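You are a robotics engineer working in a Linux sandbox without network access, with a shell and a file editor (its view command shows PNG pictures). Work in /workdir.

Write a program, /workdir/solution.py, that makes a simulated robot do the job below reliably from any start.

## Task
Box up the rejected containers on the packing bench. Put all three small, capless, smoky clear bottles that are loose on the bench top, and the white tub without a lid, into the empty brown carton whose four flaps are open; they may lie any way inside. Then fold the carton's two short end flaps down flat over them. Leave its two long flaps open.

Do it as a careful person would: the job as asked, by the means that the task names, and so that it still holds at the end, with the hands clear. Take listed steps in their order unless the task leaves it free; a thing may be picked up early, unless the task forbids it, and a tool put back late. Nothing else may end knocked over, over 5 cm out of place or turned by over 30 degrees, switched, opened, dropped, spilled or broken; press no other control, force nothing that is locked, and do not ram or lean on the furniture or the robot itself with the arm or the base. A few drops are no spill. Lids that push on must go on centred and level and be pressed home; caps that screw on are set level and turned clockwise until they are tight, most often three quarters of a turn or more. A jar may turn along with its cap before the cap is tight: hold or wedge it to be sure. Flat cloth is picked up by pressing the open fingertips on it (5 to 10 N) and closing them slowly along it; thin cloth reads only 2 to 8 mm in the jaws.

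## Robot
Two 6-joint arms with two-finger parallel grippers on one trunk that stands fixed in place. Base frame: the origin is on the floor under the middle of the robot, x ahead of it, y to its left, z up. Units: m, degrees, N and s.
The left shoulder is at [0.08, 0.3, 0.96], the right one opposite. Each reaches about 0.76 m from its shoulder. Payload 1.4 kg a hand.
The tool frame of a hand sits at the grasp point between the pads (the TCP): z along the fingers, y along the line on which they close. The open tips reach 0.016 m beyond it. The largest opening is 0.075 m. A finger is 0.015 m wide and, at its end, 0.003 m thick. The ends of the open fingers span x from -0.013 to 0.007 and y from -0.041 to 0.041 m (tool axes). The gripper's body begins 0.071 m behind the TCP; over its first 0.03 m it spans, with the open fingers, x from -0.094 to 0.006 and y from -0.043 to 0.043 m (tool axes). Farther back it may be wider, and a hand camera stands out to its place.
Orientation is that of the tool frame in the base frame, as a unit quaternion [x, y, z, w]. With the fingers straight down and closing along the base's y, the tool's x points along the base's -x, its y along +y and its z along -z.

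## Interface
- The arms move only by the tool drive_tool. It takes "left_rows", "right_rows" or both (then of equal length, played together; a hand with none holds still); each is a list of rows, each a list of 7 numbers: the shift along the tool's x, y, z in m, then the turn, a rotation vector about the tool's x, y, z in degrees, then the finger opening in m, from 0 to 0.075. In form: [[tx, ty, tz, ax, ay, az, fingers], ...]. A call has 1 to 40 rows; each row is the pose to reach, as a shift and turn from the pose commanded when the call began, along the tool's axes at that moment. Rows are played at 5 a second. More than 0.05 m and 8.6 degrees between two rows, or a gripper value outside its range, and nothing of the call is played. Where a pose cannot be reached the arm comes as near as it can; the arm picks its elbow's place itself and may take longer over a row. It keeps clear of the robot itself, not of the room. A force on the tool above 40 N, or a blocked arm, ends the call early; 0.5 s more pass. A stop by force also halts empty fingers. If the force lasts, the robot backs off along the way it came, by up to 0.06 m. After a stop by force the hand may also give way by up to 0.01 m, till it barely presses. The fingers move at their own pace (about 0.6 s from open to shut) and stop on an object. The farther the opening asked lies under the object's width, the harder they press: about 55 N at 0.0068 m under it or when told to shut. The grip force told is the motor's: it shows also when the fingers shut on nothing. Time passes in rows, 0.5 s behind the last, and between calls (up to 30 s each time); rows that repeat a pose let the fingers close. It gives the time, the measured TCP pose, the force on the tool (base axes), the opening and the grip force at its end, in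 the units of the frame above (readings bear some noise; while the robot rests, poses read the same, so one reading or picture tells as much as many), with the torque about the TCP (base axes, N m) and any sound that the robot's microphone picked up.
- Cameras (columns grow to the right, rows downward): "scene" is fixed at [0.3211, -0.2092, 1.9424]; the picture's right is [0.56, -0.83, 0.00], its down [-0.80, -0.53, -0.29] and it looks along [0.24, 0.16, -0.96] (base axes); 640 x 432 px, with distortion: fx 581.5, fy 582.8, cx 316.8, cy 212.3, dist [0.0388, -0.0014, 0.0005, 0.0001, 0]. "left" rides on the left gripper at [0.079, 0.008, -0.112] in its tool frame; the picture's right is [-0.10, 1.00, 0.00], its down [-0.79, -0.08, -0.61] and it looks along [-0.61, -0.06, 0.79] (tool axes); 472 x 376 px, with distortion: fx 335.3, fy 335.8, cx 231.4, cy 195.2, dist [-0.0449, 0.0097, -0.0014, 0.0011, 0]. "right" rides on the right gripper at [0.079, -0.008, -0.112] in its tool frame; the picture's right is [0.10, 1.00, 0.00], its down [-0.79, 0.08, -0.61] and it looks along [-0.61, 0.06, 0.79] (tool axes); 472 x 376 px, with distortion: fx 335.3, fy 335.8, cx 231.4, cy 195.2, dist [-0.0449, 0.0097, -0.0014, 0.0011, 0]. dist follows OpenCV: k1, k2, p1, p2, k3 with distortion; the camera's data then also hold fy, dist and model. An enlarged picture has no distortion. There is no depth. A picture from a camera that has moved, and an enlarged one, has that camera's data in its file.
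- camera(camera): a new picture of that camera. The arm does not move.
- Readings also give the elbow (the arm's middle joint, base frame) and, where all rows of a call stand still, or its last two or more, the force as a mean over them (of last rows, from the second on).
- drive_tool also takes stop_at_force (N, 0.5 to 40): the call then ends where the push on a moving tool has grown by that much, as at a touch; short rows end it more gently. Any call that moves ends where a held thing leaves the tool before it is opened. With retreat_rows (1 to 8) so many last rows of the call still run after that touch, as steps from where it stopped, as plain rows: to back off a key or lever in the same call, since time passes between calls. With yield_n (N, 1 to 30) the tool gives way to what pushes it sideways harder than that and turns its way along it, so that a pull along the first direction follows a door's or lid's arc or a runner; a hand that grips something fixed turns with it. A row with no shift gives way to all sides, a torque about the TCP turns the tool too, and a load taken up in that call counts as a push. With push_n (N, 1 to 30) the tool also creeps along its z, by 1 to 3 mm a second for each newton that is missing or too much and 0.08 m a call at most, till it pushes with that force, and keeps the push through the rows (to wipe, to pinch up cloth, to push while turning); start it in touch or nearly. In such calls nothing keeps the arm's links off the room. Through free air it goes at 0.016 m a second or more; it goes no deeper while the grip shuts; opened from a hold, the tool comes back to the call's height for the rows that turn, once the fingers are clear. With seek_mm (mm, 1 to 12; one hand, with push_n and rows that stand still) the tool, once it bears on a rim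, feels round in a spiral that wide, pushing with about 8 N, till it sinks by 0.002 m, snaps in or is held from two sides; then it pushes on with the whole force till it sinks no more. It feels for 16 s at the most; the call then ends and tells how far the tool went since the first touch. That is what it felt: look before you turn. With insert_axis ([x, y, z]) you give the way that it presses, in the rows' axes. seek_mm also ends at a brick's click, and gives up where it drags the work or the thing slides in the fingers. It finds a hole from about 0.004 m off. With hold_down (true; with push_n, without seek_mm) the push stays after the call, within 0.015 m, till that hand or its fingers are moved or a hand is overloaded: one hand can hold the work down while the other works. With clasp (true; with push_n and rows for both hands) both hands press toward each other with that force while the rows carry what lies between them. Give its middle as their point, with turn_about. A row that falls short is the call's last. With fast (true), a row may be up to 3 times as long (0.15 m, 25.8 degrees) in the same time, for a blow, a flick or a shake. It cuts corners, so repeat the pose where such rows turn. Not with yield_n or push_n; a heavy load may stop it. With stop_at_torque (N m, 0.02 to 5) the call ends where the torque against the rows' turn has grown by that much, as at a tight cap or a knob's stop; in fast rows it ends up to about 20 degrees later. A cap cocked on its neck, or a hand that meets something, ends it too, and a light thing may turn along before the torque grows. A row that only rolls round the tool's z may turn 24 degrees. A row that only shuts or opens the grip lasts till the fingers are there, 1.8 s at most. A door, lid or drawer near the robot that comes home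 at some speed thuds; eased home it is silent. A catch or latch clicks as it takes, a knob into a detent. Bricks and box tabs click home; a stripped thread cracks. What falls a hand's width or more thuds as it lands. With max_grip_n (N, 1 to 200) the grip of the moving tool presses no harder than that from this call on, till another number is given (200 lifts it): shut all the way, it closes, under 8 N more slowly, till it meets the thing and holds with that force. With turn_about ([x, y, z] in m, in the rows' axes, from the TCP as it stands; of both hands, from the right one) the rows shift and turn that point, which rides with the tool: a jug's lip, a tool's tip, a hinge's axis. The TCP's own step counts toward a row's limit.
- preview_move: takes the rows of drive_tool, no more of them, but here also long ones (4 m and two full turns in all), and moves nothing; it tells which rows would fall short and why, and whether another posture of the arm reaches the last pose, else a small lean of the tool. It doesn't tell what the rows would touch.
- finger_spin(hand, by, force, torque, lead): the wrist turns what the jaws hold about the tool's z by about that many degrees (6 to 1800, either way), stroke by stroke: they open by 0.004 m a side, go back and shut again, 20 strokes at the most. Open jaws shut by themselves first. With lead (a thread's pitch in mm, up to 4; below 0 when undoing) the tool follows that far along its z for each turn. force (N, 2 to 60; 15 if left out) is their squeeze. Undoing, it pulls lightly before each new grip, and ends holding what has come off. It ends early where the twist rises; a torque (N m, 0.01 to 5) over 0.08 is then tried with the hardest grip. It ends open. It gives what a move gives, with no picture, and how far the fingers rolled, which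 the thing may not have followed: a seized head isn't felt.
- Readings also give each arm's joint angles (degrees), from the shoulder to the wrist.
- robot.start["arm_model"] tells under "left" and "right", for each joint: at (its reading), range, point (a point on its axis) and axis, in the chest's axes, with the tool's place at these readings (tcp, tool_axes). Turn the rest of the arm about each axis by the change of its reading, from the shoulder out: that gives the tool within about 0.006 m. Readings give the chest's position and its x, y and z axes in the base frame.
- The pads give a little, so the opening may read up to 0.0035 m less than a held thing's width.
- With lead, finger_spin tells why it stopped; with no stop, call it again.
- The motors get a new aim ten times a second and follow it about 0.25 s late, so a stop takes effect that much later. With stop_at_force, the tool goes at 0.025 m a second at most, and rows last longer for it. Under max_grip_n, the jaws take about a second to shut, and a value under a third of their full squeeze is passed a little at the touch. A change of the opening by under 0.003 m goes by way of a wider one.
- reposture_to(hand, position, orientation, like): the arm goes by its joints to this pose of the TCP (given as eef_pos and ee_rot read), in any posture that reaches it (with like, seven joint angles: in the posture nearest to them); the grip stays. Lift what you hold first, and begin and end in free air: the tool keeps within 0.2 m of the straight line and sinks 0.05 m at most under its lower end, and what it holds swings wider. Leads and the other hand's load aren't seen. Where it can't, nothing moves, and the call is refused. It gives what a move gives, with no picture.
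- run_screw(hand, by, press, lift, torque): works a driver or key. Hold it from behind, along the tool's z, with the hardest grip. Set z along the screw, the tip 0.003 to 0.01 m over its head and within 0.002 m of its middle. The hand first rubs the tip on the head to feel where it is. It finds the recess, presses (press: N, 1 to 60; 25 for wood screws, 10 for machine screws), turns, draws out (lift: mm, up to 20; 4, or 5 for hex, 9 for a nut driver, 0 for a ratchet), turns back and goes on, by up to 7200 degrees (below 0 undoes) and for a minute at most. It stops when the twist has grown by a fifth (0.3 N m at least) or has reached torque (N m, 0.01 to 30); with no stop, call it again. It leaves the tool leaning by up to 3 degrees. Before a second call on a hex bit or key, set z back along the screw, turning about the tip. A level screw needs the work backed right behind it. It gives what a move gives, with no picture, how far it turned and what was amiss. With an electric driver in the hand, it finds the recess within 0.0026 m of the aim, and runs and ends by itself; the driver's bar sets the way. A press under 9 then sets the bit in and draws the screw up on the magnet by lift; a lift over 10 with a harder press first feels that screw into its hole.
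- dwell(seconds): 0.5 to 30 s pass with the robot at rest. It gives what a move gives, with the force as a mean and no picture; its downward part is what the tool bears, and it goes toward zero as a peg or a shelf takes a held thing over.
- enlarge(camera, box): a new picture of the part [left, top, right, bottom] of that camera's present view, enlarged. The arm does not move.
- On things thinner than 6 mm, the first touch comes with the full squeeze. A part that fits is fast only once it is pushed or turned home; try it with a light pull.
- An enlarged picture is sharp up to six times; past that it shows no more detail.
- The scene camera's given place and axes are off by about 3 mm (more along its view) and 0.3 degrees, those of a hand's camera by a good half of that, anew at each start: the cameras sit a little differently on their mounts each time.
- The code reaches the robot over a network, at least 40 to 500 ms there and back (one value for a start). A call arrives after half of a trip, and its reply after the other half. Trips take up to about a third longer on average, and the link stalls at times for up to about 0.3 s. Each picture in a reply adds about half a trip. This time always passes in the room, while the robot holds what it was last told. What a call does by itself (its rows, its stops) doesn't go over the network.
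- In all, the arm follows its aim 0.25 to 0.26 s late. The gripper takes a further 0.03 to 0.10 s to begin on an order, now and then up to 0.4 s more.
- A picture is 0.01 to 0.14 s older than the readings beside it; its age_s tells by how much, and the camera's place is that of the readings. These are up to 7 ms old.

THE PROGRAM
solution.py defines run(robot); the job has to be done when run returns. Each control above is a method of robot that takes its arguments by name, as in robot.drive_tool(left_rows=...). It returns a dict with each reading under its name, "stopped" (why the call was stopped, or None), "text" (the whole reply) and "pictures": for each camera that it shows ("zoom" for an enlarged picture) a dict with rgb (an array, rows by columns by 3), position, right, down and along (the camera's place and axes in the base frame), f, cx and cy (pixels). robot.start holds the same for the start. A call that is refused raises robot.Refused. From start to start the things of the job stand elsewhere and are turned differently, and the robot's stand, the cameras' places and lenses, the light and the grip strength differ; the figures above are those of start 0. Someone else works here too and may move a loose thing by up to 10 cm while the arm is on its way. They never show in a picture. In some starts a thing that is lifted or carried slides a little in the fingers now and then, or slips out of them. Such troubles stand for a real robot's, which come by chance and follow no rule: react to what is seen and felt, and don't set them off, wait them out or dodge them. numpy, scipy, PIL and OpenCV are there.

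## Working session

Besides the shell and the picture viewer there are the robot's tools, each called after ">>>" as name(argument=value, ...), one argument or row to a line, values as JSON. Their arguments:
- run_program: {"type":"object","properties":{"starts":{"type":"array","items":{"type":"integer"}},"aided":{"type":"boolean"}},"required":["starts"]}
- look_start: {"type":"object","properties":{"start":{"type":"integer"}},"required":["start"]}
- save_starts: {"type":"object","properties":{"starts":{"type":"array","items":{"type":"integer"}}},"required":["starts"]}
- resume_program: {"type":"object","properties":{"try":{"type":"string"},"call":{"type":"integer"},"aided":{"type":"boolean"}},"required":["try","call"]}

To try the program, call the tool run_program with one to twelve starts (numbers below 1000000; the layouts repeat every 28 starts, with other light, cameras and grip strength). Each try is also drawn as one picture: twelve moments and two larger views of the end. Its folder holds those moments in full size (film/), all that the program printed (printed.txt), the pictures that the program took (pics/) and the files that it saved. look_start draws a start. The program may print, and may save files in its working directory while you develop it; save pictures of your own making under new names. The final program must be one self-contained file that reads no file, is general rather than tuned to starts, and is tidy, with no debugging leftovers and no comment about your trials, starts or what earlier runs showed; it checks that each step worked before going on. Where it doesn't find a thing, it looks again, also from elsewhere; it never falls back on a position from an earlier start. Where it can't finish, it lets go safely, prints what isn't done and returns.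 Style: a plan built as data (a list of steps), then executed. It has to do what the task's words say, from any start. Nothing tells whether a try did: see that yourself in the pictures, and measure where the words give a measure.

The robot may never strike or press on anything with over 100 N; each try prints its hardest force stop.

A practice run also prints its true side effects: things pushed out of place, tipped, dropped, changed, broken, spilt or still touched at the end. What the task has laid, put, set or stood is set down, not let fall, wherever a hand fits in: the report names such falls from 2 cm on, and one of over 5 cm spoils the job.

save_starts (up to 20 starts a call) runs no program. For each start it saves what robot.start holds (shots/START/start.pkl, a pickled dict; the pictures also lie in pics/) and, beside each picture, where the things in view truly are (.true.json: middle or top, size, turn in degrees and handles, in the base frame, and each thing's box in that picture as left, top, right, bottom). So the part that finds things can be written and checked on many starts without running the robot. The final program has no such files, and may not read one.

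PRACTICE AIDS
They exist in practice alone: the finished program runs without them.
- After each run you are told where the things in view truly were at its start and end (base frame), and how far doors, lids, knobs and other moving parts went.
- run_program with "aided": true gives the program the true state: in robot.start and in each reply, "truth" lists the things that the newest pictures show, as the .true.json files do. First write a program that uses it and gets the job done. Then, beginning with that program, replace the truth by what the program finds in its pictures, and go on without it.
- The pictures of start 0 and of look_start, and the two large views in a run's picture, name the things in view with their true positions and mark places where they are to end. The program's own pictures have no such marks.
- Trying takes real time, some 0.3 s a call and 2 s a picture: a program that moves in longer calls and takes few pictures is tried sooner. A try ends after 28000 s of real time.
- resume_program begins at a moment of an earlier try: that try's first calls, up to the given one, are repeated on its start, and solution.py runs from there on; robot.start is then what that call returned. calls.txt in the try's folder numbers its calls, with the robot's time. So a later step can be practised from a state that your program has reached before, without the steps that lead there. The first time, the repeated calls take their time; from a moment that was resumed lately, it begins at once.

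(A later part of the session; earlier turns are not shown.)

>>> run_program(
  starts=[346,347,348,349,350,351,352,353,354],
)

```text
start 346: the program ran to its end; ended at 300 s after 116 calls; force stops 0; side effects: none; picture: runs/045_start346/film.png
truly, at the start (base frame, m): retained sample bottle middle [0.705, -0.307, 0.862], turned -81.0 degrees; bench carton middle [0.571, -0.029, 0.871], turned 82.0 degrees; retained sample bottle middle [0.559, 0.238, 0.862], turned 67.0 degrees; cracked bottle middle [0.615, -0.447, 0.862], turned -9.0 degrees; small tub middle [0.645, 0.492, 0.869], turned -165.0 degrees; bench carton first short flap middle [0.594, 0.131, 0.968], turned to 100.0 degrees (shut 0.0, open 115.0); bench carton second short flap middle [0.548, -0.192, 0.968], turned to 103.0 degrees (shut 0.0, open 115.0); bench carton first long flap middle [0.455, -0.013, 0.973], turned to 106.0 degrees (shut 0.0, open 115.0); tool drawer middle [0.624, -0.4, 0.695], slid to 0.0 (shut 0.0, open 0.36); bench carton second long flap middle [0.69, -0.046, 0.972], turned to 109.0 degrees (shut 0.0, open 115.0)
truly, at the end (base frame, m): retained sample bottle middle [0.578, 0.069, 0.868], turned 1.0 degrees; bench carton middle [0.571, -0.029, 0.871], turned 82.0 degrees; retained sample bottle middle [0.589, -0.081, 0.868], turned 11.0 degrees; cracked bottle middle [0.622, 0.032, 0.868], turned 49.0 degrees; small tub middle [0.563, -0.024, 0.875], turned 103.0 degrees; bench carton first short flap middle [0.586, 0.074, 0.92], turned to -0.0 degrees (shut 0.0, open 115.0); bench carton second short flap middle [0.557, -0.132, 0.92], turned to -0.0 degrees (shut 0.0, open 115.0); bench carton first long flap middle [0.455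, -0.013, 0.973], turned to 106.1 degrees (shut 0.0, open 115.0)
truly, parts that move: bench carton first short flap turns from 0 (shut) to 115 (open) degrees: 100 at the start, -0 to 100 on the way, -0 at the end; bench carton second short flap turns from 0 (shut) to 115 (open) degrees: 103 at the start, -0 to 103 on the way, -0 at the end; bench carton first long flap turns from 0 (shut) to 115 (open) degrees: 106 at the start, 106 to 106.1 on the way, 106.1 at the end; tool drawer slides from 0 (shut) to 360 (open) mm: 0 at the start, 0 to 0 on the way, 0 at the end; bench carton second long flap turns from 0 (shut) to 115 (open) degrees: 109 at the start, 109 to 109.2 on the way, 109.2 at the end; scale tare button slides from 0 (shut) to 5 (open) mm: -0 at the start, -0 to -0 on the way, -0 at the end; packed carton first long flap turns from 0 (shut) to 115 (open) degrees: 3.7 at the start, 3.7 to 3.7 on the way, 3.7 at the end; packed carton second short flap turns from 0 (shut) to 115 (open) degrees: -0 at the start, -0 to -0 on the way, -0 at the end
The containers are in the carton and its short flaps are down.

start 347: the program ran to its end; ended at 307 s after 120 calls; force stops 0; side effects: none; picture: runs/045_start347/film.png
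truly, at the start (base frame, m): retained sample bottle middle [0.519, -0.28, 0.862], turned 65.0 degrees; bench carton middle [0.6, 0.0, 0.871], turned -90.0 degrees; retained sample bottle middle [0.513, 0.217, 0.862], turned 116.0 degrees; cracked bottle middle [0.624, -0.411, 0.862], turned 113.0 degrees; small tub middle [0.682, 0.305, 0.869], turned 23.0 degrees; bench carton first short flap middle [0.6, -0.162, 0.968], turned to 100.0 degrees (shut 0.0, open 115.0); bench carton second short flap middle [0.6, 0.164, 0.968], turned to 103.0 degrees (shut 0.0, open 115.0); bench carton second long flap middle [0.48, 0.0, 0.972], turned to 109.0 degrees (shut 0.0, open 115.0); tool drawer middle [0.624, -0.4, 0.695], slid to 0.0 (shut 0.0, open 0.36)
truly, at the end (base frame, m): retained sample bottle middle [0.586, 0.024, 0.868], turned 129.0 degrees; bench carton middle [0.6, 0.0, 0.871], turned -90.0 degrees; retained sample bottle middle [0.587, -0.042, 0.868], turned 93.0 degrees; cracked bottle middle [0.588, 0.086, 0.868], turned -165.0 degrees; small tub middle [0.654, 0.003, 0.875], turned 1.0 degrees; bench carton first short flap middle [0.6, -0.104, 0.92], turned to -0.0 degrees (shut 0.0, open 115.0); bench carton second short flap middle [0.6, 0.104, 0.92], turned to -0.0 degrees (shut 0.0, open 115.0)
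truly, parts that move: bench carton first short flap turns from 0 (shut) to 115 (open) degrees: 100 at the start, -0 to 100 on the way, -0 at the end; bench carton second short flap turns from 0 (shut) to 115 (open) degrees: 103 at the start, -0 to 103 on the way, -0 at the end; bench carton second long flap turns from 0 (shut) to 115 (open) degrees: 109 at the start, 109 to 109.2 on the way, 109.2 at the end; tool drawer slides from 0 (shut) to 360 (open) mm: 0 at the start, 0 to 0 on the way, 0 at the end; bench carton first long flap turns from 0 (shut) to 115 (open) degrees: 106 at the start, 106 to 106.1 on the way, 106.1 at the end; packed carton first long flap turns from 0 (shut) to 115 (open) degrees: 3.7 at the start, 3.7 to 3.7 on the way, 3.7 at the end; packed carton second short flap turns from 0 (shut) to 115 (open) degrees: -0 at the start, -0 to -0 on the way, -0 at the end; packed carton second long flap turns from 0 (shut) to 115 (open) degrees: 6.7 at the start, 6.7 to 6.7 on the way, 6.7 at the end
The containers are in the carton and its short flaps are down.

start 348: the program ran to its end; ended at 326 s after 114 calls; force stops 0; side effects: none; picture: runs/045_start348/film.png
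truly, at the start (base frame, m): retained sample bottle middle [0.597, -0.269, 0.862], turned 63.0 degrees; bench carton middle [0.604, -0.028, 0.871], turned 95.0 degrees; retained sample bottle middle [0.57, 0.22, 0.862], turned -172.0 degrees; cracked bottle middle [0.625, -0.432, 0.862], turned -106.0 degrees; small tub middle [0.511, 0.369, 0.869], turned 98.0 degrees; bench carton first short flap middle [0.591, 0.133, 0.968], turned to 100.0 degrees (shut 0.0, open 115.0); bench carton second short flap middle [0.617, -0.192, 0.968], turned to 103.0 degrees (shut 0.0, open 115.0); bench carton first long flap middle [0.487, -0.037, 0.973], turned to 106.0 degrees (shut 0.0, open 115.0); tool drawer middle [0.624, -0.4, 0.695], slid to 0.0 (shut 0.0, open 0.36); bench carton second long flap middle [0.723, -0.018, 0.972], turned to 109.0 degrees (shut 0.0, open 115.0)
truly, at the end (base frame, m): retained sample bottle middle [0.58, 0.056, 0.868], turned 110.0 degrees; bench carton middle [0.604, -0.028, 0.871], turned 95.0 degrees; retained sample bottle middle [0.603, -0.064, 0.868], turned 110.0 degrees; cracked bottle middle [0.588, -0.003, 0.868], turned -15.0 degrees; small tub middle [0.639, -0.022, 0.875], turned 53.0 degrees; bench carton first short flap middle [0.596, 0.076, 0.92], turned to -0.0 degrees (shut 0.0, open 115.0); bench carton second short flap middle [0.613, -0.132, 0.92], turned to -0.0 degrees (shut 0.0, open 115.0); bench carton first long flap middle [0.487, -0.037, 0.973], turned to 106.2 degrees (shut 0.0, open 115.0)
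truly, parts that move: bench carton first short flap turns from 0 (shut) to 115 (open) degrees: 100 at the start, -0 to 100 on the way, -0 at the end; bench carton second short flap turns from 0 (shut) to 115 (open) degrees: 103 at the start, -0 to 103 on the way, -0 at the end; bench carton first long flap turns from 0 (shut) to 115 (open) degrees: 106 at the start, 106 to 106.2 on the way, 106.2 at the end; tool drawer slides from 0 (shut) to 360 (open) mm: 0 at the start, 0 to 0 on the way, 0 at the end; bench carton second long flap turns from 0 (shut) to 115 (open) degrees: 109 at the start, 109 to 109.2 on the way, 109.2 at the end; scale tare button slides from 0 (shut) to 5 (open) mm: -0 at the start, -0 to -0 on the way, -0 at the end; packed carton first long flap turns from 0 (shut) to 115 (open) degrees: 3.7 at the start, 3.7 to 3.7 on the way, 3.7 at the end; packed carton second short flap turns from 0 (shut) to 115 (open) degrees: -0 at the start, -0 to -0 on the way, -0 at the end
The containers are in the carton and its short flaps are down.

start 349: the program ran to its end; ended at 290 s after 115 calls; force stops 0; side effects: none; picture: runs/045_start349/film.png
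truly, at the start (base frame, m): retained sample bottle middle [0.612, -0.322, 0.862], turned -17.0 degrees; bench carton middle [0.65, 0.0, 0.871], turned -90.0 degrees; retained sample bottle middle [0.761, 0.338, 0.862], turned -123.0 degrees; cracked bottle middle [0.717, -0.269, 0.862], turned -16.0 degrees; small tub middle [0.629, 0.244, 0.869], turned -68.0 degrees; bench carton first short flap middle [0.65, -0.162, 0.968], turned to 100.0 degrees (shut 0.0, open 115.0); bench carton second short flap middle [0.65, 0.164, 0.968], turned to 103.0 degrees (shut 0.0, open 115.0); bench carton second long flap middle [0.53, 0.0, 0.972], turned to 109.0 degrees (shut 0.0, open 115.0); tool drawer middle [0.674, -0.4, 0.695], slid to 0.0 (shut 0.0, open 0.36)
truly, at the end (base frame, m): retained sample bottle middle [0.633, 0.022, 0.868], turned 52.0 degrees; bench carton middle [0.65, 0.0, 0.871], turned -90.0 degrees; retained sample bottle middle [0.619, -0.035, 0.868], turned 156.0 degrees; cracked bottle middle [0.706, -0.056, 0.868], turned -3.0 degrees; small tub middle [0.689, 0.01, 0.875], turned -53.0 degrees; bench carton first short flap middle [0.65, -0.104, 0.92], turned to -0.0 degrees (shut 0.0, open 115.0); bench carton second short flap middle [0.65, 0.104, 0.92], turned to -0.0 degrees (shut 0.0, open 115.0)
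truly, parts that move: bench carton first short flap turns from 0 (shut) to 115 (open) degrees: 100 at the start, -0 to 100 on the way, -0 at the end; bench carton second short flap turns from 0 (shut) to 115 (open) degrees: 103 at the start, -0 to 103 on the way, -0 at the end; bench carton second long flap turns from 0 (shut) to 115 (open) degrees: 109 at the start, 109 to 109.1 on the way, 109.1 at the end; tool drawer slides from 0 (shut) to 360 (open) mm: 0 at the start, 0 to 0 on the way, 0 at the end; bench carton first long flap turns from 0 (shut) to 115 (open) degrees: 106 at the start, 106 to 106.1 on the way, 106.1 at the end; packed carton first long flap turns from 0 (shut) to 115 (open) degrees: 3.7 at the start, 3.7 to 3.7 on the way, 3.7 at the end; packed carton second short flap turns from 0 (shut) to 115 (open) degrees: -0 at the start, -0 to -0 on the way, -0 at the end; print button slides from 0 (shut) to 5 (open) mm: -0 at the start, -0 to -0 on the way, -0 at the end
The containers are in the carton and its short flaps are down.

start 350: the program ran to its end; ended at 299 s after 115 calls; force stops 0; side effects: none; picture: runs/045_start350/film.png
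truly, at the start (base frame, m): retained sample bottle middle [0.64, -0.433, 0.862], turned -100.0 degrees; bench carton middle [0.587, -0.025, 0.871], turned 86.0 degrees; retained sample bottle middle [0.547, 0.187, 0.862], turned 114.0 degrees; cracked bottle middle [0.541, -0.321, 0.862], turned 46.0 degrees; small tub middle [0.564, 0.428, 0.869], turned -163.0 degrees; bench carton first short flap middle [0.597, 0.136, 0.968], turned to 100.0 degrees (shut 0.0, open 115.0); bench carton second short flap middle [0.576, -0.189, 0.968], turned to 103.0 degrees (shut 0.0, open 115.0); bench carton first long flap middle [0.47, -0.017, 0.973], turned to 106.0 degrees (shut 0.0, open 115.0); tool drawer middle [0.624, -0.45, 0.695], slid to 0.0 (shut 0.0, open 0.36); packed carton first long flap middle [0.817, 0.418, 0.928], turned to 3.7 degrees (shut 0.0, open 115.0)
truly, at the end (base frame, m): retained sample bottle middle [0.64, 0.053, 0.868], turned -45.0 degrees; bench carton middle [0.588, -0.025, 0.871], turned 86.0 degrees; retained sample bottle middle [0.58, -0.06, 0.868], turned 100.0 degrees; cracked bottle middle [0.574, -0.008, 0.868], turned 110.0 degrees; small tub middle [0.643, -0.043, 0.875], turned 153.0 degrees; bench carton first short flap middle [0.594, 0.079, 0.92], turned to -0.0 degrees (shut 0.0, open 115.0); bench carton second short flap middle [0.581, -0.129, 0.92], turned to -0.0 degrees (shut 0.0, open 115.0); bench carton first long flap middle [0.47, -0.017, 0.973], turned to 106.2 degrees (shut 0.0, open 115.0)
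truly, parts that move: bench carton first short flap turns from 0 (shut) to 115 (open) degrees: 100 at the start, -0 to 100 on the way, -0 at the end; bench carton second short flap turns from 0 (shut) to 115 (open) degrees: 103 at the start, -0 to 103 on the way, -0 at the end; bench carton first long flap turns from 0 (shut) to 115 (open) degrees: 106 at the start, 106 to 106.2 on the way, 106.2 at the end; tool drawer slides from 0 (shut) to 360 (open) mm: 0 at the start, 0 to 0 on the way, 0 at the end; packed carton first long flap turns from 0 (shut) to 115 (open) degrees: 3.7 at the start, 3.7 to 3.7 on the way, 3.7 at the end; bench carton second long flap turns from 0 (shut) to 115 (open) degrees: 109 at the start, 109 to 109.2 on the way, 109.2 at the end; packed carton second short flap turns from 0 (shut) to 115 (open) degrees: -0 at the start, -0 to -0 on the way, -0 at the end; packed carton second long flap turns from 0 (shut) to 115 (open) degrees: 6.7 at the start, 6.7 to 6.7 on the way, 6.7 at the end
The containers are in the carton and its short flaps are down.

start 351: the program ran to its end; ended at 292 s after 118 calls; force stops 0; side effects: none; picture: runs/045_start351/film.png
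truly, at the start (base frame, m): retained sample bottle middle [0.659, -0.298, 0.862], turned 164.0 degrees; bench carton middle [0.603, 0.024, 0.871], turned 95.0 degrees; retained sample bottle middle [0.597, 0.272, 0.862], turned -76.0 degrees; cracked bottle middle [0.56, -0.498, 0.862], turned -55.0 degrees; small tub middle [0.595, 0.358, 0.869], turned -79.0 degrees; bench carton first short flap middle [0.588, 0.185, 0.968], turned to 100.0 degrees (shut 0.0, open 115.0); bench carton second short flap middle [0.618, -0.14, 0.968], turned to 103.0 degrees (shut 0.0, open 115.0); tool drawer middle [0.624, -0.4, 0.695], slid to 0.0 (shut 0.0, open 0.36); bench carton first long flap middle [0.486, 0.013, 0.973], turned to 106.0 degrees (shut 0.0, open 115.0); bench carton second long flap middle [0.722, 0.035, 0.972], turned to 109.0 degrees (shut 0.0, open 115.0)
truly, at the end (base frame, m): retained sample bottle middle [0.59, 0.048, 0.868], turned -109.0 degrees; bench carton middle [0.603, 0.024, 0.871], turned 95.0 degrees; retained sample bottle middle [0.606, -0.033, 0.868], turned -152.0 degrees; cracked bottle middle [0.663, -0.044, 0.868], turned -2.0 degrees; small tub middle [0.644, 0.036, 0.875], turned -109.0 degrees; bench carton first short flap middle [0.594, 0.128, 0.92], turned to -0.0 degrees (shut 0.0, open 115.0); bench carton second short flap middle [0.613, -0.08, 0.92], turned to -0.0 degrees (shut 0.0, open 115.0); bench carton first long flap middle [0.486, 0.013, 0.973], turned to 106.2 degrees (shut 0.0, open 115.0)
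truly, parts that move: bench carton first short flap turns from 0 (shut) to 115 (open) degrees: 100 at the start, -0 to 100 on the way, -0 at the end; bench carton second short flap turns from 0 (shut) to 115 (open) degrees: 103 at the start, -0 to 103.1 on the way, -0 at the end; tool drawer slides from 0 (shut) to 360 (open) mm: 0 at the start, 0 to 0 on the way, 0 at the end; bench carton first long flap turns from 0 (shut) to 115 (open) degrees: 106 at the start, 106 to 106.2 on the way, 106.2 at the end; bench carton second long flap turns from 0 (shut) to 115 (open) degrees: 109 at the start, 109 to 109.2 on the way, 109.2 at the end; packed carton first long flap turns from 0 (shut) to 115 (open) degrees: 3.7 at the start, 3.7 to 3.7 on the way, 3.7 at the end; packed carton second short flap turns from 0 (shut) to 115 (open) degrees: -0 at the start, -0 to -0 on the way, -0 at the end; packed carton second long flap turns from 0 (shut) to 115 (open) degrees: 6.7 at the start, 6.7 to 6.7 on the way, 6.7 at the end
The containers are in the carton and its short flaps are down.

start 352: the program ran to its end; ended at 297 s after 123 calls; force stops 0; side effects: none; picture: runs/045_start352/film.png
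truly, at the start (base frame, m): retained sample bottle middle [0.509, -0.406, 0.862], turned -164.0 degrees; bench carton middle [0.556, -0.133, 0.871], turned 91.0 degrees; retained sample bottle middle [0.558, 0.297, 0.862], turned -66.0 degrees; cracked bottle middle [0.536, -0.488, 0.862], turned 68.0 degrees; small tub middle [0.625, 0.45, 0.869], turned 119.0 degrees; bench carton first short flap middle [0.554, 0.029, 0.968], turned to 100.0 degrees (shut 0.0, open 115.0); bench carton second short flap middle [0.558, -0.297, 0.968], turned to 103.0 degrees (shut 0.0, open 115.0); tool drawer middle [0.624, -0.45, 0.695], slid to 0.0 (shut 0.0, open 0.36); packed carton first long flap middle [0.817, 0.418, 0.928], turned to 3.7 degrees (shut 0.0, open 115.0); bench carton first long flap middle [0.439, -0.134, 0.973], turned to 106.0 degrees (shut 0.0, open 115.0)
truly, at the end (base frame, m): retained sample bottle middle [0.535, -0.092, 0.868], turned -36.0 degrees; bench carton middle [0.556, -0.133, 0.871], turned 91.0 degrees; retained sample bottle middle [0.612, -0.069, 0.868], turned -88.0 degrees; cracked bottle middle [0.52, -0.039, 0.868], turned 157.0 degrees; small tub middle [0.557, -0.141, 0.875], turned 44.0 degrees; bench carton first short flap middle [0.555, -0.029, 0.92], turned to -0.0 degrees (shut 0.0, open 115.0); bench carton second short flap middle [0.557, -0.237, 0.92], turned to -0.0 degrees (shut 0.0, open 115.0); bench carton first long flap middle [0.439, -0.134, 0.973], turned to 106.1 degrees (shut 0.0, open 115.0)
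truly, parts that move: bench carton first short flap turns from 0 (shut) to 115 (open) degrees: 100 at the start, -0 to 100 on the way, -0 at the end; bench carton second short flap turns from 0 (shut) to 115 (open) degrees: 103 at the start, -0 to 103 on the way, -0 at the end; tool drawer slides from 0 (shut) to 360 (open) mm: 0 at the start, 0 to 0 on the way, 0 at the end; packed carton first long flap turns from 0 (shut) to 115 (open) degrees: 3.7 at the start, 3.7 to 3.7 on the way, 3.7 at the end; bench carton first long flap turns from 0 (shut) to 115 (open) degrees: 106 at the start, 106 to 106.1 on the way, 106.1 at the end; bench carton second long flap turns from 0 (shut) to 115 (open) degrees: 109 at the start, 109 to 109.2 on the way, 109.2 at the end; scale tare button slides from 0 (shut) to 5 (open) mm: -0 at the start, -0 to -0 on the way, -0 at the end; packed carton second short flap turns from 0 (shut) to 115 (open) degrees: -0 at the start, -0 to -0 on the way, -0 at the end
pack container 3 of 4: the bottle is no longer where it was
The containers are in the carton and its short flaps are down.

start 353: the program ran to its end; ended at 299 s after 121 calls; force stops 0; side effects: none; picture: runs/045_start353/film.png
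truly, at the start (base frame, m): retained sample bottle middle [0.674, -0.202, 0.862], turned 19.0 degrees; bench carton middle [0.6, 0.0, 0.871], turned -90.0 degrees; retained sample bottle middle [0.64, 0.345, 0.862], turned 149.0 degrees; cracked bottle middle [0.525, -0.217, 0.862], turned 100.0 degrees; small tub middle [0.572, 0.221, 0.869], turned 22.0 degrees; bench carton first short flap middle [0.6, -0.162, 0.968], turned to 100.0 degrees (shut 0.0, open 115.0); bench carton second short flap middle [0.6, 0.164, 0.968], turned to 103.0 degrees (shut 0.0, open 115.0); tool drawer middle [0.624, -0.4, 0.695], slid to 0.0 (shut 0.0, open 0.36); bench carton second long flap middle [0.48, 0.0, 0.972], turned to 109.0 degrees (shut 0.0, open 115.0); bench carton first long flap middle [0.717, 0.0, 0.973], turned to 106.0 degrees (shut 0.0, open 115.0)
truly, at the end (base frame, m): retained sample bottle middle [0.589, 0.074, 0.868], turned 34.0 degrees; bench carton middle [0.6, 0.0, 0.871], turned -90.0 degrees; retained sample bottle middle [0.592, -0.097, 0.868], turned 64.0 degrees; cracked bottle middle [0.637, 0.018, 0.868], turned 76.0 degrees; small tub middle [0.579, 0.02, 0.875], turned -37.0 degrees; bench carton first short flap middle [0.6, -0.104, 0.92], turned to -0.0 degrees (shut 0.0, open 115.0); bench carton second short flap middle [0.6, 0.104, 0.92], turned to -0.0 degrees (shut 0.0, open 115.0)
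truly, parts that move: bench carton first short flap turns from 0 (shut) to 115 (open) degrees: 100 at the start, -0 to 100 on the way, -0 at the end; bench carton second short flap turns from 0 (shut) to 115 (open) degrees: 103 at the start, -0 to 103 on the way, -0 at the end; tool drawer slides from 0 (shut) to 360 (open) mm: 0 at the start, 0 to 0 on the way, 0 at the end; bench carton second long flap turns from 0 (shut) to 115 (open) degrees: 109 at the start, 109 to 109.2 on the way, 109.2 at the end; bench carton first long flap turns from 0 (shut) to 115 (open) degrees: 106 at the start, 106 to 106.1 on the way, 106.1 at the end; scale tare button slides from 0 (shut) to 5 (open) mm: -0 at the start, -0 to -0 on the way, -0 at the end; packed carton first long flap turns from 0 (shut) to 115 (open) degrees: 3.7 at the start, 3.7 to 3.7 on the way, 3.7 at the end; packed carton second short flap turns from 0 (shut) to 115 (open) degrees: -0 at the start, -0 to -0 on the way, -0 at the end
pack container 3 of 4: the tub is no longer where it was
The containers are in the carton and its short flaps are down.

start 354: the program ran to its end; ended at 316 s after 116 calls; force stops 0; side effects: none; picture: runs/045_start354/film.png
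truly, at the start (base frame, m): retained sample bottle middle [0.557, -0.344, 0.862], turned 157.0 degrees; bench carton middle [0.596, -0.003, 0.871], turned 94.0 degrees; retained sample bottle middle [0.661, 0.216, 0.862], turned 47.0 degrees; cracked bottle middle [0.637, -0.392, 0.862], turned 105.0 degrees; small tub middle [0.607, 0.315, 0.869], turned 95.0 degrees; bench carton first short flap middle [0.584, 0.158, 0.968], turned to 100.0 degrees (shut 0.0, open 115.0); bench carton second short flap middle [0.609, -0.167, 0.968], turned to 103.0 degrees (shut 0.0, open 115.0); bench carton first long flap middle [0.479, -0.012, 0.973], turned to 106.0 degrees (shut 0.0, open 115.0); tool drawer middle [0.624, -0.45, 0.695], slid to 0.0 (shut 0.0, open 0.36); packed carton first long flap middle [0.817, 0.418, 0.928], turned to 3.7 degrees (shut 0.0, open 115.0); bench carton second long flap middle [0.715, 0.006, 0.972], turned to 109.0 degrees (shut 0.0, open 115.0)
truly, at the end (base frame, m): retained sample bottle middle [0.605, 0.076, 0.868], turned -137.0 degrees; bench carton middle [0.596, -0.003, 0.871], turned 94.0 degrees; retained sample bottle middle [0.587, -0.03, 0.868], turned 32.0 degrees; cracked bottle middle [0.578, 0.021, 0.868], turned -172.0 degrees; small tub middle [0.637, 0.021, 0.875], turned 59.0 degrees; bench carton first short flap middle [0.588, 0.101, 0.92], turned to -0.0 degrees (shut 0.0, open 115.0); bench carton second short flap middle [0.604, -0.107, 0.92], turned to -0.0 degrees (shut 0.0, open 115.0); bench carton first long flap middle [0.479, -0.012, 0.973], turned to 106.1 degrees (shut 0.0, open 115.0)
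truly, parts that move: bench carton first short flap turns from 0 (shut) to 115 (open) degrees: 100 at the start, -0 to 100 on the way, -0 at the end; bench carton second short flap turns from 0 (shut) to 115 (open) degrees: 103 at the start, -0 to 103 on the way, -0 at the end; bench carton first long flap turns from 0 (shut) to 115 (open) degrees: 106 at the start, 106 to 106.1 on the way, 106.1 at the end; tool drawer slides from 0 (shut) to 360 (open) mm: 0 at the start, 0 to 0 on the way, 0 at the end; packed carton first long flap turns from 0 (shut) to 115 (open) degrees: 3.7 at the start, 3.7 to 3.7 on the way, 3.7 at the end; bench carton second long flap turns from 0 (shut) to 115 (open) degrees: 109 at the start, 109 to 109.2 on the way, 109.2 at the end; scale tare button slides from 0 (shut) to 5 (open) mm: -0 at the start, -0 to -0 on the way, -0 at the end; print button slides from 0 (shut) to 5 (open) mm: -0 at the start, -0 to -0 on the way, -0 at the end
The containers are in the carton and its short flaps are down.
```

>>> run_program(
  starts=[355,356,357,358,359,360,361,362,363],
)

```text
start 355: the program ran to its end; ended at 281 s after 115 calls; force stops 0; side effects: none; picture: runs/046_start355/film.png
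truly, at the start (base frame, m): retained sample bottle middle [0.718, -0.26, 0.862], turned -75.0 degrees; bench carton middle [0.65, 0.0, 0.871], turned -90.0 degrees; retained sample bottle middle [0.654, 0.247, 0.862], turned -163.0 degrees; cracked bottle middle [0.679, -0.447, 0.862], turned -93.0 degrees; small tub middle [0.585, 0.412, 0.869], turned 142.0 degrees; bench carton first short flap middle [0.65, -0.162, 0.968], turned to 100.0 degrees (shut 0.0, open 115.0); bench carton second short flap middle [0.65, 0.164, 0.968], turned to 103.0 degrees (shut 0.0, open 115.0); bench carton second long flap middle [0.53, 0.0, 0.972], turned to 109.0 degrees (shut 0.0, open 115.0); tool drawer middle [0.674, -0.4, 0.695], slid to 0.0 (shut 0.0, open 0.36)
truly, at the end (base frame, m): retained sample bottle middle [0.703, -0.092, 0.868], turned -60.0 degrees; bench carton middle [0.647, -0.001, 0.871], turned -91.0 degrees; retained sample bottle middle [0.705, 0.063, 0.868], turned -165.0 degrees; cracked bottle middle [0.592, -0.106, 0.868], turned -29.0 degrees; small tub middle [0.661, -0.001, 0.875], turned 71.0 degrees; bench carton first short flap middle [0.645, -0.106, 0.92], turned to -0.0 degrees (shut 0.0, open 115.0); bench carton second short flap middle [0.649, 0.103, 0.92], turned to -0.0 degrees (shut 0.0, open 115.0)
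truly, parts that move: bench carton first short flap turns from 0 (shut) to 115 (open) degrees: 100 at the start, -0 to 100 on the way, -0 at the end; bench carton second short flap turns from 0 (shut) to 115 (open) degrees: 103 at the start, -0 to 103 on the way, -0 at the end; bench carton second long flap turns from 0 (shut) to 115 (open) degrees: 109 at the start, 109 to 109.1 on the way, 109.1 at the end; tool drawer slides from 0 (shut) to 360 (open) mm: 0 at the start, 0 to 0 on the way, 0 at the end; bench carton first long flap turns from 0 (shut) to 115 (open) degrees: 106 at the start, 106 to 106.1 on the way, 106.1 at the end; scale tare button slides from 0 (shut) to 5 (open) mm: -0 at the start, -0 to -0 on the way, -0 at the end; packed carton first long flap turns from 0 (shut) to 115 (open) degrees: 3.7 at the start, 3.7 to 3.7 on the way, 3.7 at the end; packed carton second short flap turns from 0 (shut) to 115 (open) degrees: -0 at the start, -0 to -0 on the way, -0 at the end
The containers are in the carton and its short flaps are down.

start 356: the program ran to its end; ended at 300 s after 118 calls; force stops 0; side effects: none; picture: runs/046_start356/film.png
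truly, at the start (base frame, m): retained sample bottle middle [0.636, -0.318, 0.862], turned 108.0 degrees; bench carton middle [0.593, -0.029, 0.871], turned 88.0 degrees; retained sample bottle middle [0.67, 0.183, 0.862], turned 18.0 degrees; cracked bottle middle [0.592, -0.401, 0.862], turned 86.0 degrees; small tub middle [0.679, 0.28, 0.869], turned -1.0 degrees; bench carton first short flap middle [0.599, 0.133, 0.968], turned to 100.0 degrees (shut 0.0, open 115.0); bench carton second short flap middle [0.586, -0.193, 0.968], turned to 103.0 degrees (shut 0.0, open 115.0); bench carton first long flap middle [0.476, -0.024, 0.973], turned to 106.0 degrees (shut 0.0, open 115.0); tool drawer middle [0.624, -0.4, 0.695], slid to 0.0 (shut 0.0, open 0.36); bench carton second long flap middle [0.713, -0.034, 0.972], turned to 109.0 degrees (shut 0.0, open 115.0)
truly, at the end (base frame, m): retained sample bottle middle [0.623, 0.011, 0.868], turned 160.0 degrees; bench carton middle [0.593, -0.029, 0.871], turned 88.0 degrees; retained sample bottle middle [0.541, -0.132, 0.868], turned 21.0 degrees; cracked bottle middle [0.587, 0.068, 0.868], turned 179.0 degrees; small tub middle [0.575, -0.023, 0.875], turned -71.0 degrees; bench carton first short flap middle [0.597, 0.075, 0.92], turned to -0.0 degrees (shut 0.0, open 115.0); bench carton second short flap middle [0.589, -0.133, 0.92], turned to -0.0 degrees (shut 0.0, open 115.0); bench carton first long flap middle [0.476, -0.024, 0.973], turned to 106.1 degrees (shut 0.0, open 115.0)
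truly, parts that move: bench carton first short flap turns from 0 (shut) to 115 (open) degrees: 100 at the start, -0 to 100 on the way, -0 at the end; bench carton second short flap turns from 0 (shut) to 115 (open) degrees: 103 at the start, -0 to 103 on the way, -0 at the end; bench carton first long flap turns from 0 (shut) to 115 (open) degrees: 106 at the start, 106 to 106.1 on the way, 106.1 at the end; tool drawer slides from 0 (shut) to 360 (open) mm: 0 at the start, 0 to 0 on the way, 0 at the end; bench carton second long flap turns from 0 (shut) to 115 (open) degrees: 109 at the start, 109 to 109.1 on the way, 109.1 at the end; packed carton first long flap turns from 0 (shut) to 115 (open) degrees: 3.7 at the start, 3.7 to 3.7 on the way, 3.7 at the end; packed carton second short flap turns from 0 (shut) to 115 (open) degrees: -0 at the start, -0 to -0 on the way, -0 at the end; print button slides from 0 (shut) to 5 (open) mm: -0 at the start, -0 to -0 on the way, -0 at the end
The containers are in the carton and its short flaps are down.

start 357: the program ran to its end; ended at 286 s after 115 calls; force stops 0; side effects: none; picture: runs/046_start357/film.png
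truly, at the start (base frame, m): retained sample bottle middle [0.64, -0.2, 0.862], turned 48.0 degrees; bench carton middle [0.592, 0.042, 0.871], turned 87.0 degrees; retained sample bottle middle [0.604, 0.282, 0.862], turned -43.0 degrees; cracked bottle middle [0.67, -0.356, 0.862], turned -159.0 degrees; small tub middle [0.514, 0.465, 0.869], turned -98.0 degrees; bench carton first short flap middle [0.601, 0.203, 0.968], turned to 100.0 degrees (shut 0.0, open 115.0); bench carton second short flap middle [0.583, -0.122, 0.968], turned to 103.0 degrees (shut 0.0, open 115.0); bench carton first long flap middle [0.475, 0.049, 0.973], turned to 106.0 degrees (shut 0.0, open 115.0); tool drawer middle [0.624, -0.4, 0.695], slid to 0.0 (shut 0.0, open 0.36); bench carton second long flap middle [0.711, 0.035, 0.972], turned to 109.0 degrees (shut 0.0, open 115.0)
truly, at the end (base frame, m): retained sample bottle middle [0.643, -0.007, 0.868], turned 22.0 degrees; bench carton middle [0.592, 0.042, 0.871], turned 87.0 degrees; retained sample bottle middle [0.582, -0.006, 0.868], turned -105.0 degrees; cracked bottle middle [0.578, 0.059, 0.868], turned -84.0 degrees; small tub middle [0.636, 0.061, 0.875], turned -161.0 degrees; bench carton first short flap middle [0.598, 0.146, 0.92], turned to -0.0 degrees (shut 0.0, open 115.0); bench carton second short flap middle [0.586, -0.062, 0.92], turned to -0.0 degrees (shut 0.0, open 115.0); bench carton first long flap middle [0.475, 0.049, 0.973], turned to 106.1 degrees (shut 0.0, open 115.0)
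truly, parts that move: bench carton first short flap turns from 0 (shut) to 115 (open) degrees: 100 at the start, -0 to 100 on the way, -0 at the end; bench carton second short flap turns from 0 (shut) to 115 (open) degrees: 103 at the start, -0 to 103 on the way, -0 at the end; bench carton first long flap turns from 0 (shut) to 115 (open) degrees: 106 at the start, 106 to 106.1 on the way, 106.1 at the end; tool drawer slides from 0 (shut) to 360 (open) mm: 0 at the start, 0 to 0 on the way, 0 at the end; bench carton second long flap turns from 0 (shut) to 115 (open) degrees: 109 at the start, 109 to 109.1 on the way, 109.1 at the end; packed carton first long flap turns from 0 (shut) to 115 (open) degrees: 3.7 at the start, 3.7 to 3.7 on the way, 3.7 at the end; packed carton second short flap turns from 0 (shut) to 115 (open) degrees: -0 at the start, -0 to -0 on the way, -0 at the end; packed carton second long flap turns from 0 (shut) to 115 (open) degrees: 6.7 at the start, 6.7 to 6.7 on the way, 6.7 at the end
The containers are in the carton and its short flaps are down.

start 358: the program ran to its end; ended at 271 s after 118 calls; force stops 0; side effects: none; picture: runs/046_start358/film.png
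truly, at the start (base frame, m): retained sample bottle middle [0.549, -0.259, 0.862], turned 172.0 degrees; bench carton middle [0.6, 0.0, 0.871], turned -90.0 degrees; retained sample bottle middle [0.575, 0.296, 0.862], turned 45.0 degrees; cracked bottle middle [0.616, -0.423, 0.862], turned 159.0 degrees; small tub middle [0.615, 0.389, 0.869], turned 79.0 degrees; bench carton first short flap middle [0.6, -0.162, 0.968], turned to 100.0 degrees (shut 0.0, open 115.0); bench carton second short flap middle [0.6, 0.164, 0.968], turned to 103.0 degrees (shut 0.0, open 115.0); tool drawer middle [0.624, -0.4, 0.695], slid to 0.0 (shut 0.0, open 0.36); bench carton second long flap middle [0.48, 0.0, 0.972], turned to 109.0 degrees (shut 0.0, open 115.0); bench carton first long flap middle [0.717, 0.0, 0.973], turned to 106.0 degrees (shut 0.0, open 115.0)
truly, at the end (base frame, m): retained sample bottle middle [0.646, 0.022, 0.868], turned -140.0 degrees; bench carton middle [0.6, 0.0, 0.871], turned -90.0 degrees; retained sample bottle middle [0.617, -0.063, 0.868], turned -17.0 degrees; cracked bottle middle [0.611, 0.067, 0.868], turned -117.0 degrees; small tub middle [0.579, 0.016, 0.875], turned 4.0 degrees; bench carton first short flap middle [0.6, -0.104, 0.92], turned to -0.0 degrees (shut 0.0, open 115.0); bench carton second short flap middle [0.6, 0.104, 0.92], turned to -0.0 degrees (shut 0.0, open 115.0); bench carton second long flap middle [0.48, 0.0, 0.972], turned to 109.2 degrees (shut 0.0, open 115.0)
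truly, parts that move: bench carton first short flap turns from 0 (shut) to 115 (open) degrees: 100 at the start, -0 to 100 on the way, -0 at the end; bench carton second short flap turns from 0 (shut) to 115 (open) degrees: 103 at the start, -0 to 103 on the way, -0 at the end; tool drawer slides from 0 (shut) to 360 (open) mm: 0 at the start, 0 to 0 on the way, 0 at the end; bench carton second long flap turns from 0 (shut) to 115 (open) degrees: 109 at the start, 109 to 109.2 on the way, 109.2 at the end; bench carton first long flap turns from 0 (shut) to 115 (open) degrees: 106 at the start, 106 to 106.2 on the way, 106.2 at the end; scale tare button slides from 0 (shut) to 5 (open) mm: -0 at the start, -0 to -0 on the way, -0 at the end; packed carton first long flap turns from 0 (shut) to 115 (open) degrees: 3.7 at the start, 3.7 to 3.7 on the way, 3.7 at the end; packed carton second short flap turns from 0 (shut) to 115 (open) degrees: -0 at the start, -0 to -0 on the way, -0 at the end
The containers are in the carton and its short flaps are down.

start 359: the program ran to its end; ended at 272 s after 120 calls; force stops 0; side effects: none; picture: runs/046_start359/film.png
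truly, at the start (base frame, m): retained sample bottle middle [0.726, -0.2, 0.862], turned 140.0 degrees; bench carton middle [0.65, 0.0, 0.871], turned -90.0 degrees; retained sample bottle middle [0.686, 0.288, 0.862], turned -159.0 degrees; cracked bottle middle [0.673, -0.493, 0.862], turned 118.0 degrees; small tub middle [0.687, 0.389, 0.869], turned -45.0 degrees; bench carton first short flap middle [0.65, -0.162, 0.968], turned to 100.0 degrees (shut 0.0, open 115.0); bench carton second short flap middle [0.65, 0.164, 0.968], turned to 103.0 degrees (shut 0.0, open 115.0); bench carton second long flap middle [0.53, 0.0, 0.972], turned to 109.0 degrees (shut 0.0, open 115.0); tool drawer middle [0.674, -0.4, 0.695], slid to 0.0 (shut 0.0, open 0.36)
truly, at the end (base frame, m): retained sample bottle middle [0.686, -0.089, 0.868], turned 108.0 degrees; bench carton middle [0.649, -0.001, 0.871], turned -90.0 degrees; retained sample bottle middle [0.62, -0.019, 0.868], turned 131.0 degrees; cracked bottle middle [0.594, -0.105, 0.868], turned 174.0 degrees; small tub middle [0.672, 0.012, 0.875], turned -99.0 degrees; bench carton first short flap middle [0.649, -0.105, 0.92], turned to -0.0 degrees (shut 0.0, open 115.0); bench carton second short flap middle [0.65, 0.104, 0.92], turned to -0.0 degrees (shut 0.0, open 115.0)
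truly, parts that move: bench carton first short flap turns from 0 (shut) to 115 (open) degrees: 100 at the start, -0 to 101 on the way, -0 at the end; bench carton second short flap turns from 0 (shut) to 115 (open) degrees: 103 at the start, -0 to 103 on the way, -0 at the end; bench carton second long flap turns from 0 (shut) to 115 (open) degrees: 109 at the start, 109 to 109.1 on the way, 109.1 at the end; tool drawer slides from 0 (shut) to 360 (open) mm: 0 at the start, 0 to 0 on the way, 0 at the end; bench carton first long flap turns from 0 (shut) to 115 (open) degrees: 106 at the start, 106 to 106.1 on the way, 106.1 at the end; packed carton first long flap turns from 0 (shut) to 115 (open) degrees: 3.7 at the start, 3.7 to 3.7 on the way, 3.7 at the end; packed carton second short flap turns from 0 (shut) to 115 (open) degrees: -0 at the start, -0 to -0 on the way, -0 at the end; packed carton second long flap turns from 0 (shut) to 115 (open) degrees: 6.7 at the start, 6.7 to 6.7 on the way, 6.7 at the end
The containers are in the carton and its short flaps are down.

start 360: the program ran to its end; ended at 305 s after 120 calls; force stops 0; side effects: none; picture: runs/046_start360/film.png
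truly, at the start (base frame, m): retained sample bottle middle [0.709, -0.279, 0.862], turned -119.0 degrees; bench carton middle [0.639, 0.041, 0.871], turned 82.0 degrees; retained sample bottle middle [0.74, 0.355, 0.862], turned 10.0 degrees; cracked bottle middle [0.586, -0.423, 0.862], turned -138.0 degrees; small tub middle [0.596, 0.318, 0.869], turned 133.0 degrees; bench carton first short flap middle [0.663, 0.201, 0.968], turned to 100.0 degrees (shut 0.0, open 115.0); bench carton second short flap middle [0.615, -0.121, 0.968], turned to 103.0 degrees (shut 0.0, open 115.0); bench carton first long flap middle [0.523, 0.058, 0.973], turned to 106.0 degrees (shut 0.0, open 115.0); tool drawer middle [0.674, -0.4, 0.695], slid to 0.0 (shut 0.0, open 0.36)
truly, at the end (base frame, m): retained sample bottle middle [0.59, -0.056, 0.868], turned -88.0 degrees; bench carton middle [0.639, 0.041, 0.871], turned 82.0 degrees; retained sample bottle middle [0.707, 0.107, 0.868], turned -26.0 degrees; cracked bottle middle [0.609, 0.063, 0.868], turned -64.0 degrees; small tub middle [0.673, 0.025, 0.875], turned 84.0 degrees; bench carton first short flap middle [0.654, 0.144, 0.92], turned to -0.0 degrees (shut 0.0, open 115.0); bench carton second short flap middle [0.624, -0.062, 0.92], turned to -0.0 degrees (shut 0.0, open 115.0); bench carton first long flap middle [0.523, 0.058, 0.973], turned to 106.1 degrees (shut 0.0, open 115.0)
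truly, parts that move: bench carton first short flap turns from 0 (shut) to 115 (open) degrees: 100 at the start, -0 to 100 on the way, -0 at the end; bench carton second short flap turns from 0 (shut) to 115 (open) degrees: 103 at the start, -0 to 103 on the way, -0 at the end; bench carton first long flap turns from 0 (shut) to 115 (open) degrees: 106 at the start, 106 to 106.1 on the way, 106.1 at the end; tool drawer slides from 0 (shut) to 360 (open) mm: 0 at the start, 0 to 0 on the way, 0 at the end; bench carton second long flap turns from 0 (shut) to 115 (open) degrees: 109 at the start, 109 to 109.2 on the way, 109.2 at the end; scale tare button slides from 0 (shut) to 5 (open) mm: -0 at the start, -0 to -0 on the way, -0 at the end; packed carton first long flap turns from 0 (shut) to 115 (open) degrees: 3.7 at the start, 3.7 to 3.7 on the way, 3.7 at the end; packed carton second short flap turns from 0 (shut) to 115 (open) degrees: -0 at the start, -0 to -0 on the way, -0 at the end
The containers are in the carton and its short flaps are down.

start 361: the program ran to its end; ended at 310 s after 125 calls; force stops 0; side effects: none; picture: runs/046_start361/film.png
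truly, at the start (base frame, m): retained sample bottle middle [0.56, -0.311, 0.862], turned 43.0 degrees; bench carton middle [0.6, 0.0, 0.871], turned -90.0 degrees; retained sample bottle middle [0.703, 0.357, 0.862], turned 126.0 degrees; cracked bottle middle [0.636, -0.438, 0.862], turned 18.0 degrees; small tub middle [0.691, 0.439, 0.869], turned 99.0 degrees; bench carton first short flap middle [0.6, -0.162, 0.968], turned to 100.0 degrees (shut 0.0, open 115.0); bench carton second short flap middle [0.6, 0.164, 0.968], turned to 103.0 degrees (shut 0.0, open 115.0); bench carton second long flap middle [0.48, 0.0, 0.972], turned to 109.0 degrees (shut 0.0, open 115.0); tool drawer middle [0.624, -0.4, 0.695], slid to 0.0 (shut 0.0, open 0.36); bench carton first long flap middle [0.717, 0.0, 0.973], turned to 106.0 degrees (shut 0.0, open 115.0)
truly, at the end (base frame, m): retained sample bottle middle [0.607, 0.058, 0.868], turned 108.0 degrees; bench carton middle [0.6, 0.0, 0.871], turned -90.0 degrees; retained sample bottle middle [0.592, -0.055, 0.868], turned 46.0 degrees; cracked bottle middle [0.66, -0.067, 0.868], turned 61.0 degrees; small tub middle [0.647, 0.014, 0.875], turned 59.0 degrees; bench carton first short flap middle [0.6, -0.104, 0.92], turned to -0.0 degrees (shut 0.0, open 115.0); bench carton second short flap middle [0.6, 0.104, 0.92], turned to -0.0 degrees (shut 0.0, open 115.0)
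truly, parts that move: bench carton first short flap turns from 0 (shut) to 115 (open) degrees: 100 at the start, -0 to 100 on the way, -0 at the end; bench carton second short flap turns from 0 (shut) to 115 (open) degrees: 103 at the start, -0 to 103 on the way, -0 at the end; bench carton second long flap turns from 0 (shut) to 115 (open) degrees: 109 at the start, 109 to 109.1 on the way, 109.1 at the end; tool drawer slides from 0 (shut) to 360 (open) mm: 0 at the start, 0 to 0 on the way, 0 at the end; bench carton first long flap turns from 0 (shut) to 115 (open) degrees: 106 at the start, 106 to 106.1 on the way, 106.1 at the end; packed carton first long flap turns from 0 (shut) to 115 (open) degrees: 3.7 at the start, 3.7 to 3.7 on the way, 3.7 at the end; packed carton second short flap turns from 0 (shut) to 115 (open) degrees: -0 at the start, -0 to -0 on the way, -0 at the end; packed carton second long flap turns from 0 (shut) to 115 (open) degrees: 6.7 at the start, 6.7 to 6.7 on the way, 6.7 at the end
pack container 2 of 4: the bottle is no longer where it was
The containers are in the carton and its short flaps are down.

start 362: the program ran to its end; ended at 299 s after 126 calls; force stops 0; side effects: none; picture: runs/046_start362/film.png
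truly, at the start (base frame, m): retained sample bottle middle [0.57, -0.313, 0.862], turned -18.0 degrees; bench carton middle [0.629, -0.01, 0.871], turned -86.0 degrees; retained sample bottle middle [0.71, 0.257, 0.862], turned 141.0 degrees; cracked bottle middle [0.738, -0.302, 0.862], turned -147.0 degrees; small tub middle [0.73, 0.406, 0.869], turned -100.0 degrees; bench carton first short flap middle [0.641, -0.171, 0.968], turned to 100.0 degrees (shut 0.0, open 115.0); bench carton second short flap middle [0.617, 0.154, 0.968], turned to 103.0 degrees (shut 0.0, open 115.0); bench carton second long flap middle [0.51, -0.019, 0.972], turned to 109.0 degrees (shut 0.0, open 115.0); tool drawer middle [0.674, -0.4, 0.695], slid to 0.0 (shut 0.0, open 0.36)
truly, at the end (base frame, m): retained sample bottle middle [0.615, 0.025, 0.868], turned 67.0 degrees; bench carton middle [0.629, -0.01, 0.871], turned -86.0 degrees; retained sample bottle middle [0.618, -0.031, 0.868], turned 85.0 degrees; cracked bottle middle [0.694, -0.072, 0.868], turned -116.0 degrees; small tub middle [0.676, 0.017, 0.875], turned -138.0 degrees; bench carton first short flap middle [0.637, -0.114, 0.92], turned to -0.0 degrees (shut 0.0, open 115.0); bench carton second short flap middle [0.621, 0.094, 0.92], turned to -0.0 degrees (shut 0.0, open 115.0)
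truly, parts that move: bench carton first short flap turns from 0 (shut) to 115 (open) degrees: 100 at the start, -0 to 100 on the way, -0 at the end; bench carton second short flap turns from 0 (shut) to 115 (open) degrees: 103 at the start, -0 to 103 on the way, -0 at the end; bench carton second long flap turns from 0 (shut) to 115 (open) degrees: 109 at the start, 109 to 109.1 on the way, 109.1 at the end; tool drawer slides from 0 (shut) to 360 (open) mm: 0 at the start, 0 to 0 on the way, 0 at the end; bench carton first long flap turns from 0 (shut) to 115 (open) degrees: 106 at the start, 106 to 106.1 on the way, 106.1 at the end; scale tare button slides from 0 (shut) to 5 (open) mm: -0 at the start, -0 to -0 on the way, -0 at the end; packed carton first long flap turns from 0 (shut) to 115 (open) degrees: 3.7 at the start, 3.7 to 3.7 on the way, 3.7 at the end; packed carton second short flap turns from 0 (shut) to 115 (open) degrees: -0 at the start, -0 to -0 on the way, -0 at the end
pack container 3 of 4: the bottle is no longer where it was
The containers are in the carton and its short flaps are down.

start 363: the program ran to its end; ended at 287 s after 124 calls; force stops 0; side effects: none; picture: runs/046_start363/film.png
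truly, at the start (base frame, m): retained sample bottle middle [0.579, -0.251, 0.862], turned 36.0 degrees; bench carton middle [0.6, -0.05, 0.871], turned -90.0 degrees; retained sample bottle middle [0.503, 0.186, 0.862], turned 180.0 degrees; cracked bottle middle [0.687, -0.343, 0.862], turned 26.0 degrees; small tub middle [0.678, 0.262, 0.869], turned 87.0 degrees; bench carton first short flap middle [0.6, -0.212, 0.968], turned to 100.0 degrees (shut 0.0, open 115.0); bench carton second short flap middle [0.6, 0.114, 0.968], turned to 103.0 degrees (shut 0.0, open 115.0); bench carton second long flap middle [0.48, -0.05, 0.972], turned to 109.0 degrees (shut 0.0, open 115.0); tool drawer middle [0.624, -0.45, 0.695], slid to 0.0 (shut 0.0, open 0.36); bench carton first long flap middle [0.717, -0.05, 0.973], turned to 106.0 degrees (shut 0.0, open 115.0); packed carton first long flap middle [0.817, 0.418, 0.928], turned to 3.7 degrees (shut 0.0, open 115.0)
truly, at the end (base frame, m): retained sample bottle middle [0.574, -0.031, 0.868], turned 53.0 degrees; bench carton middle [0.6, -0.05, 0.871], turned -90.0 degrees; retained sample bottle middle [0.602, -0.087, 0.868], turned 147.0 degrees; cracked bottle middle [0.587, 0.036, 0.868], turned 106.0 degrees; small tub middle [0.639, -0.023, 0.875], turned 59.0 degrees; bench carton first short flap middle [0.6, -0.154, 0.92], turned to -0.0 degrees (shut 0.0, open 115.0); bench carton second short flap middle [0.6, 0.054, 0.922], turned to 2.7 degrees (shut 0.0, open 115.0); bench carton second long flap middle [0.48, -0.05, 0.972], turned to 109.1 degrees (shut 0.0, open 115.0)
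truly, parts that move: bench carton first short flap turns from 0 (shut) to 115 (open) degrees: 100 at the start, -0 to 100 on the way, -0 at the end; bench carton second short flap turns from 0 (shut) to 115 (open) degrees: 103 at the start, 2.6 to 103 on the way, 2.7 at the end; bench carton second long flap turns from 0 (shut) to 115 (open) degrees: 109 at the start, 109 to 109.1 on the way, 109.1 at the end; tool drawer slides from 0 (shut) to 360 (open) mm: 0 at the start, 0 to 0 on the way, 0 at the end; bench carton first long flap turns from 0 (shut) to 115 (open) degrees: 106 at the start, 106 to 106.1 on the way, 106.1 at the end; packed carton first long flap turns from 0 (shut) to 115 (open) degrees: 3.7 at the start, 3.7 to 3.7 on the way, 3.7 at the end; scale tare button slides from 0 (shut) to 5 (open) mm: -0 at the start, -0 to -0 on the way, -0 at the end; packed carton second short flap turns from 0 (shut) to 115 (open) degrees: -0 at the start, -0 to -0 on the way, -0 at the end
pack container 1 of 4: the bottle is no longer where it was
The containers are in the carton and its short flaps are down.
```

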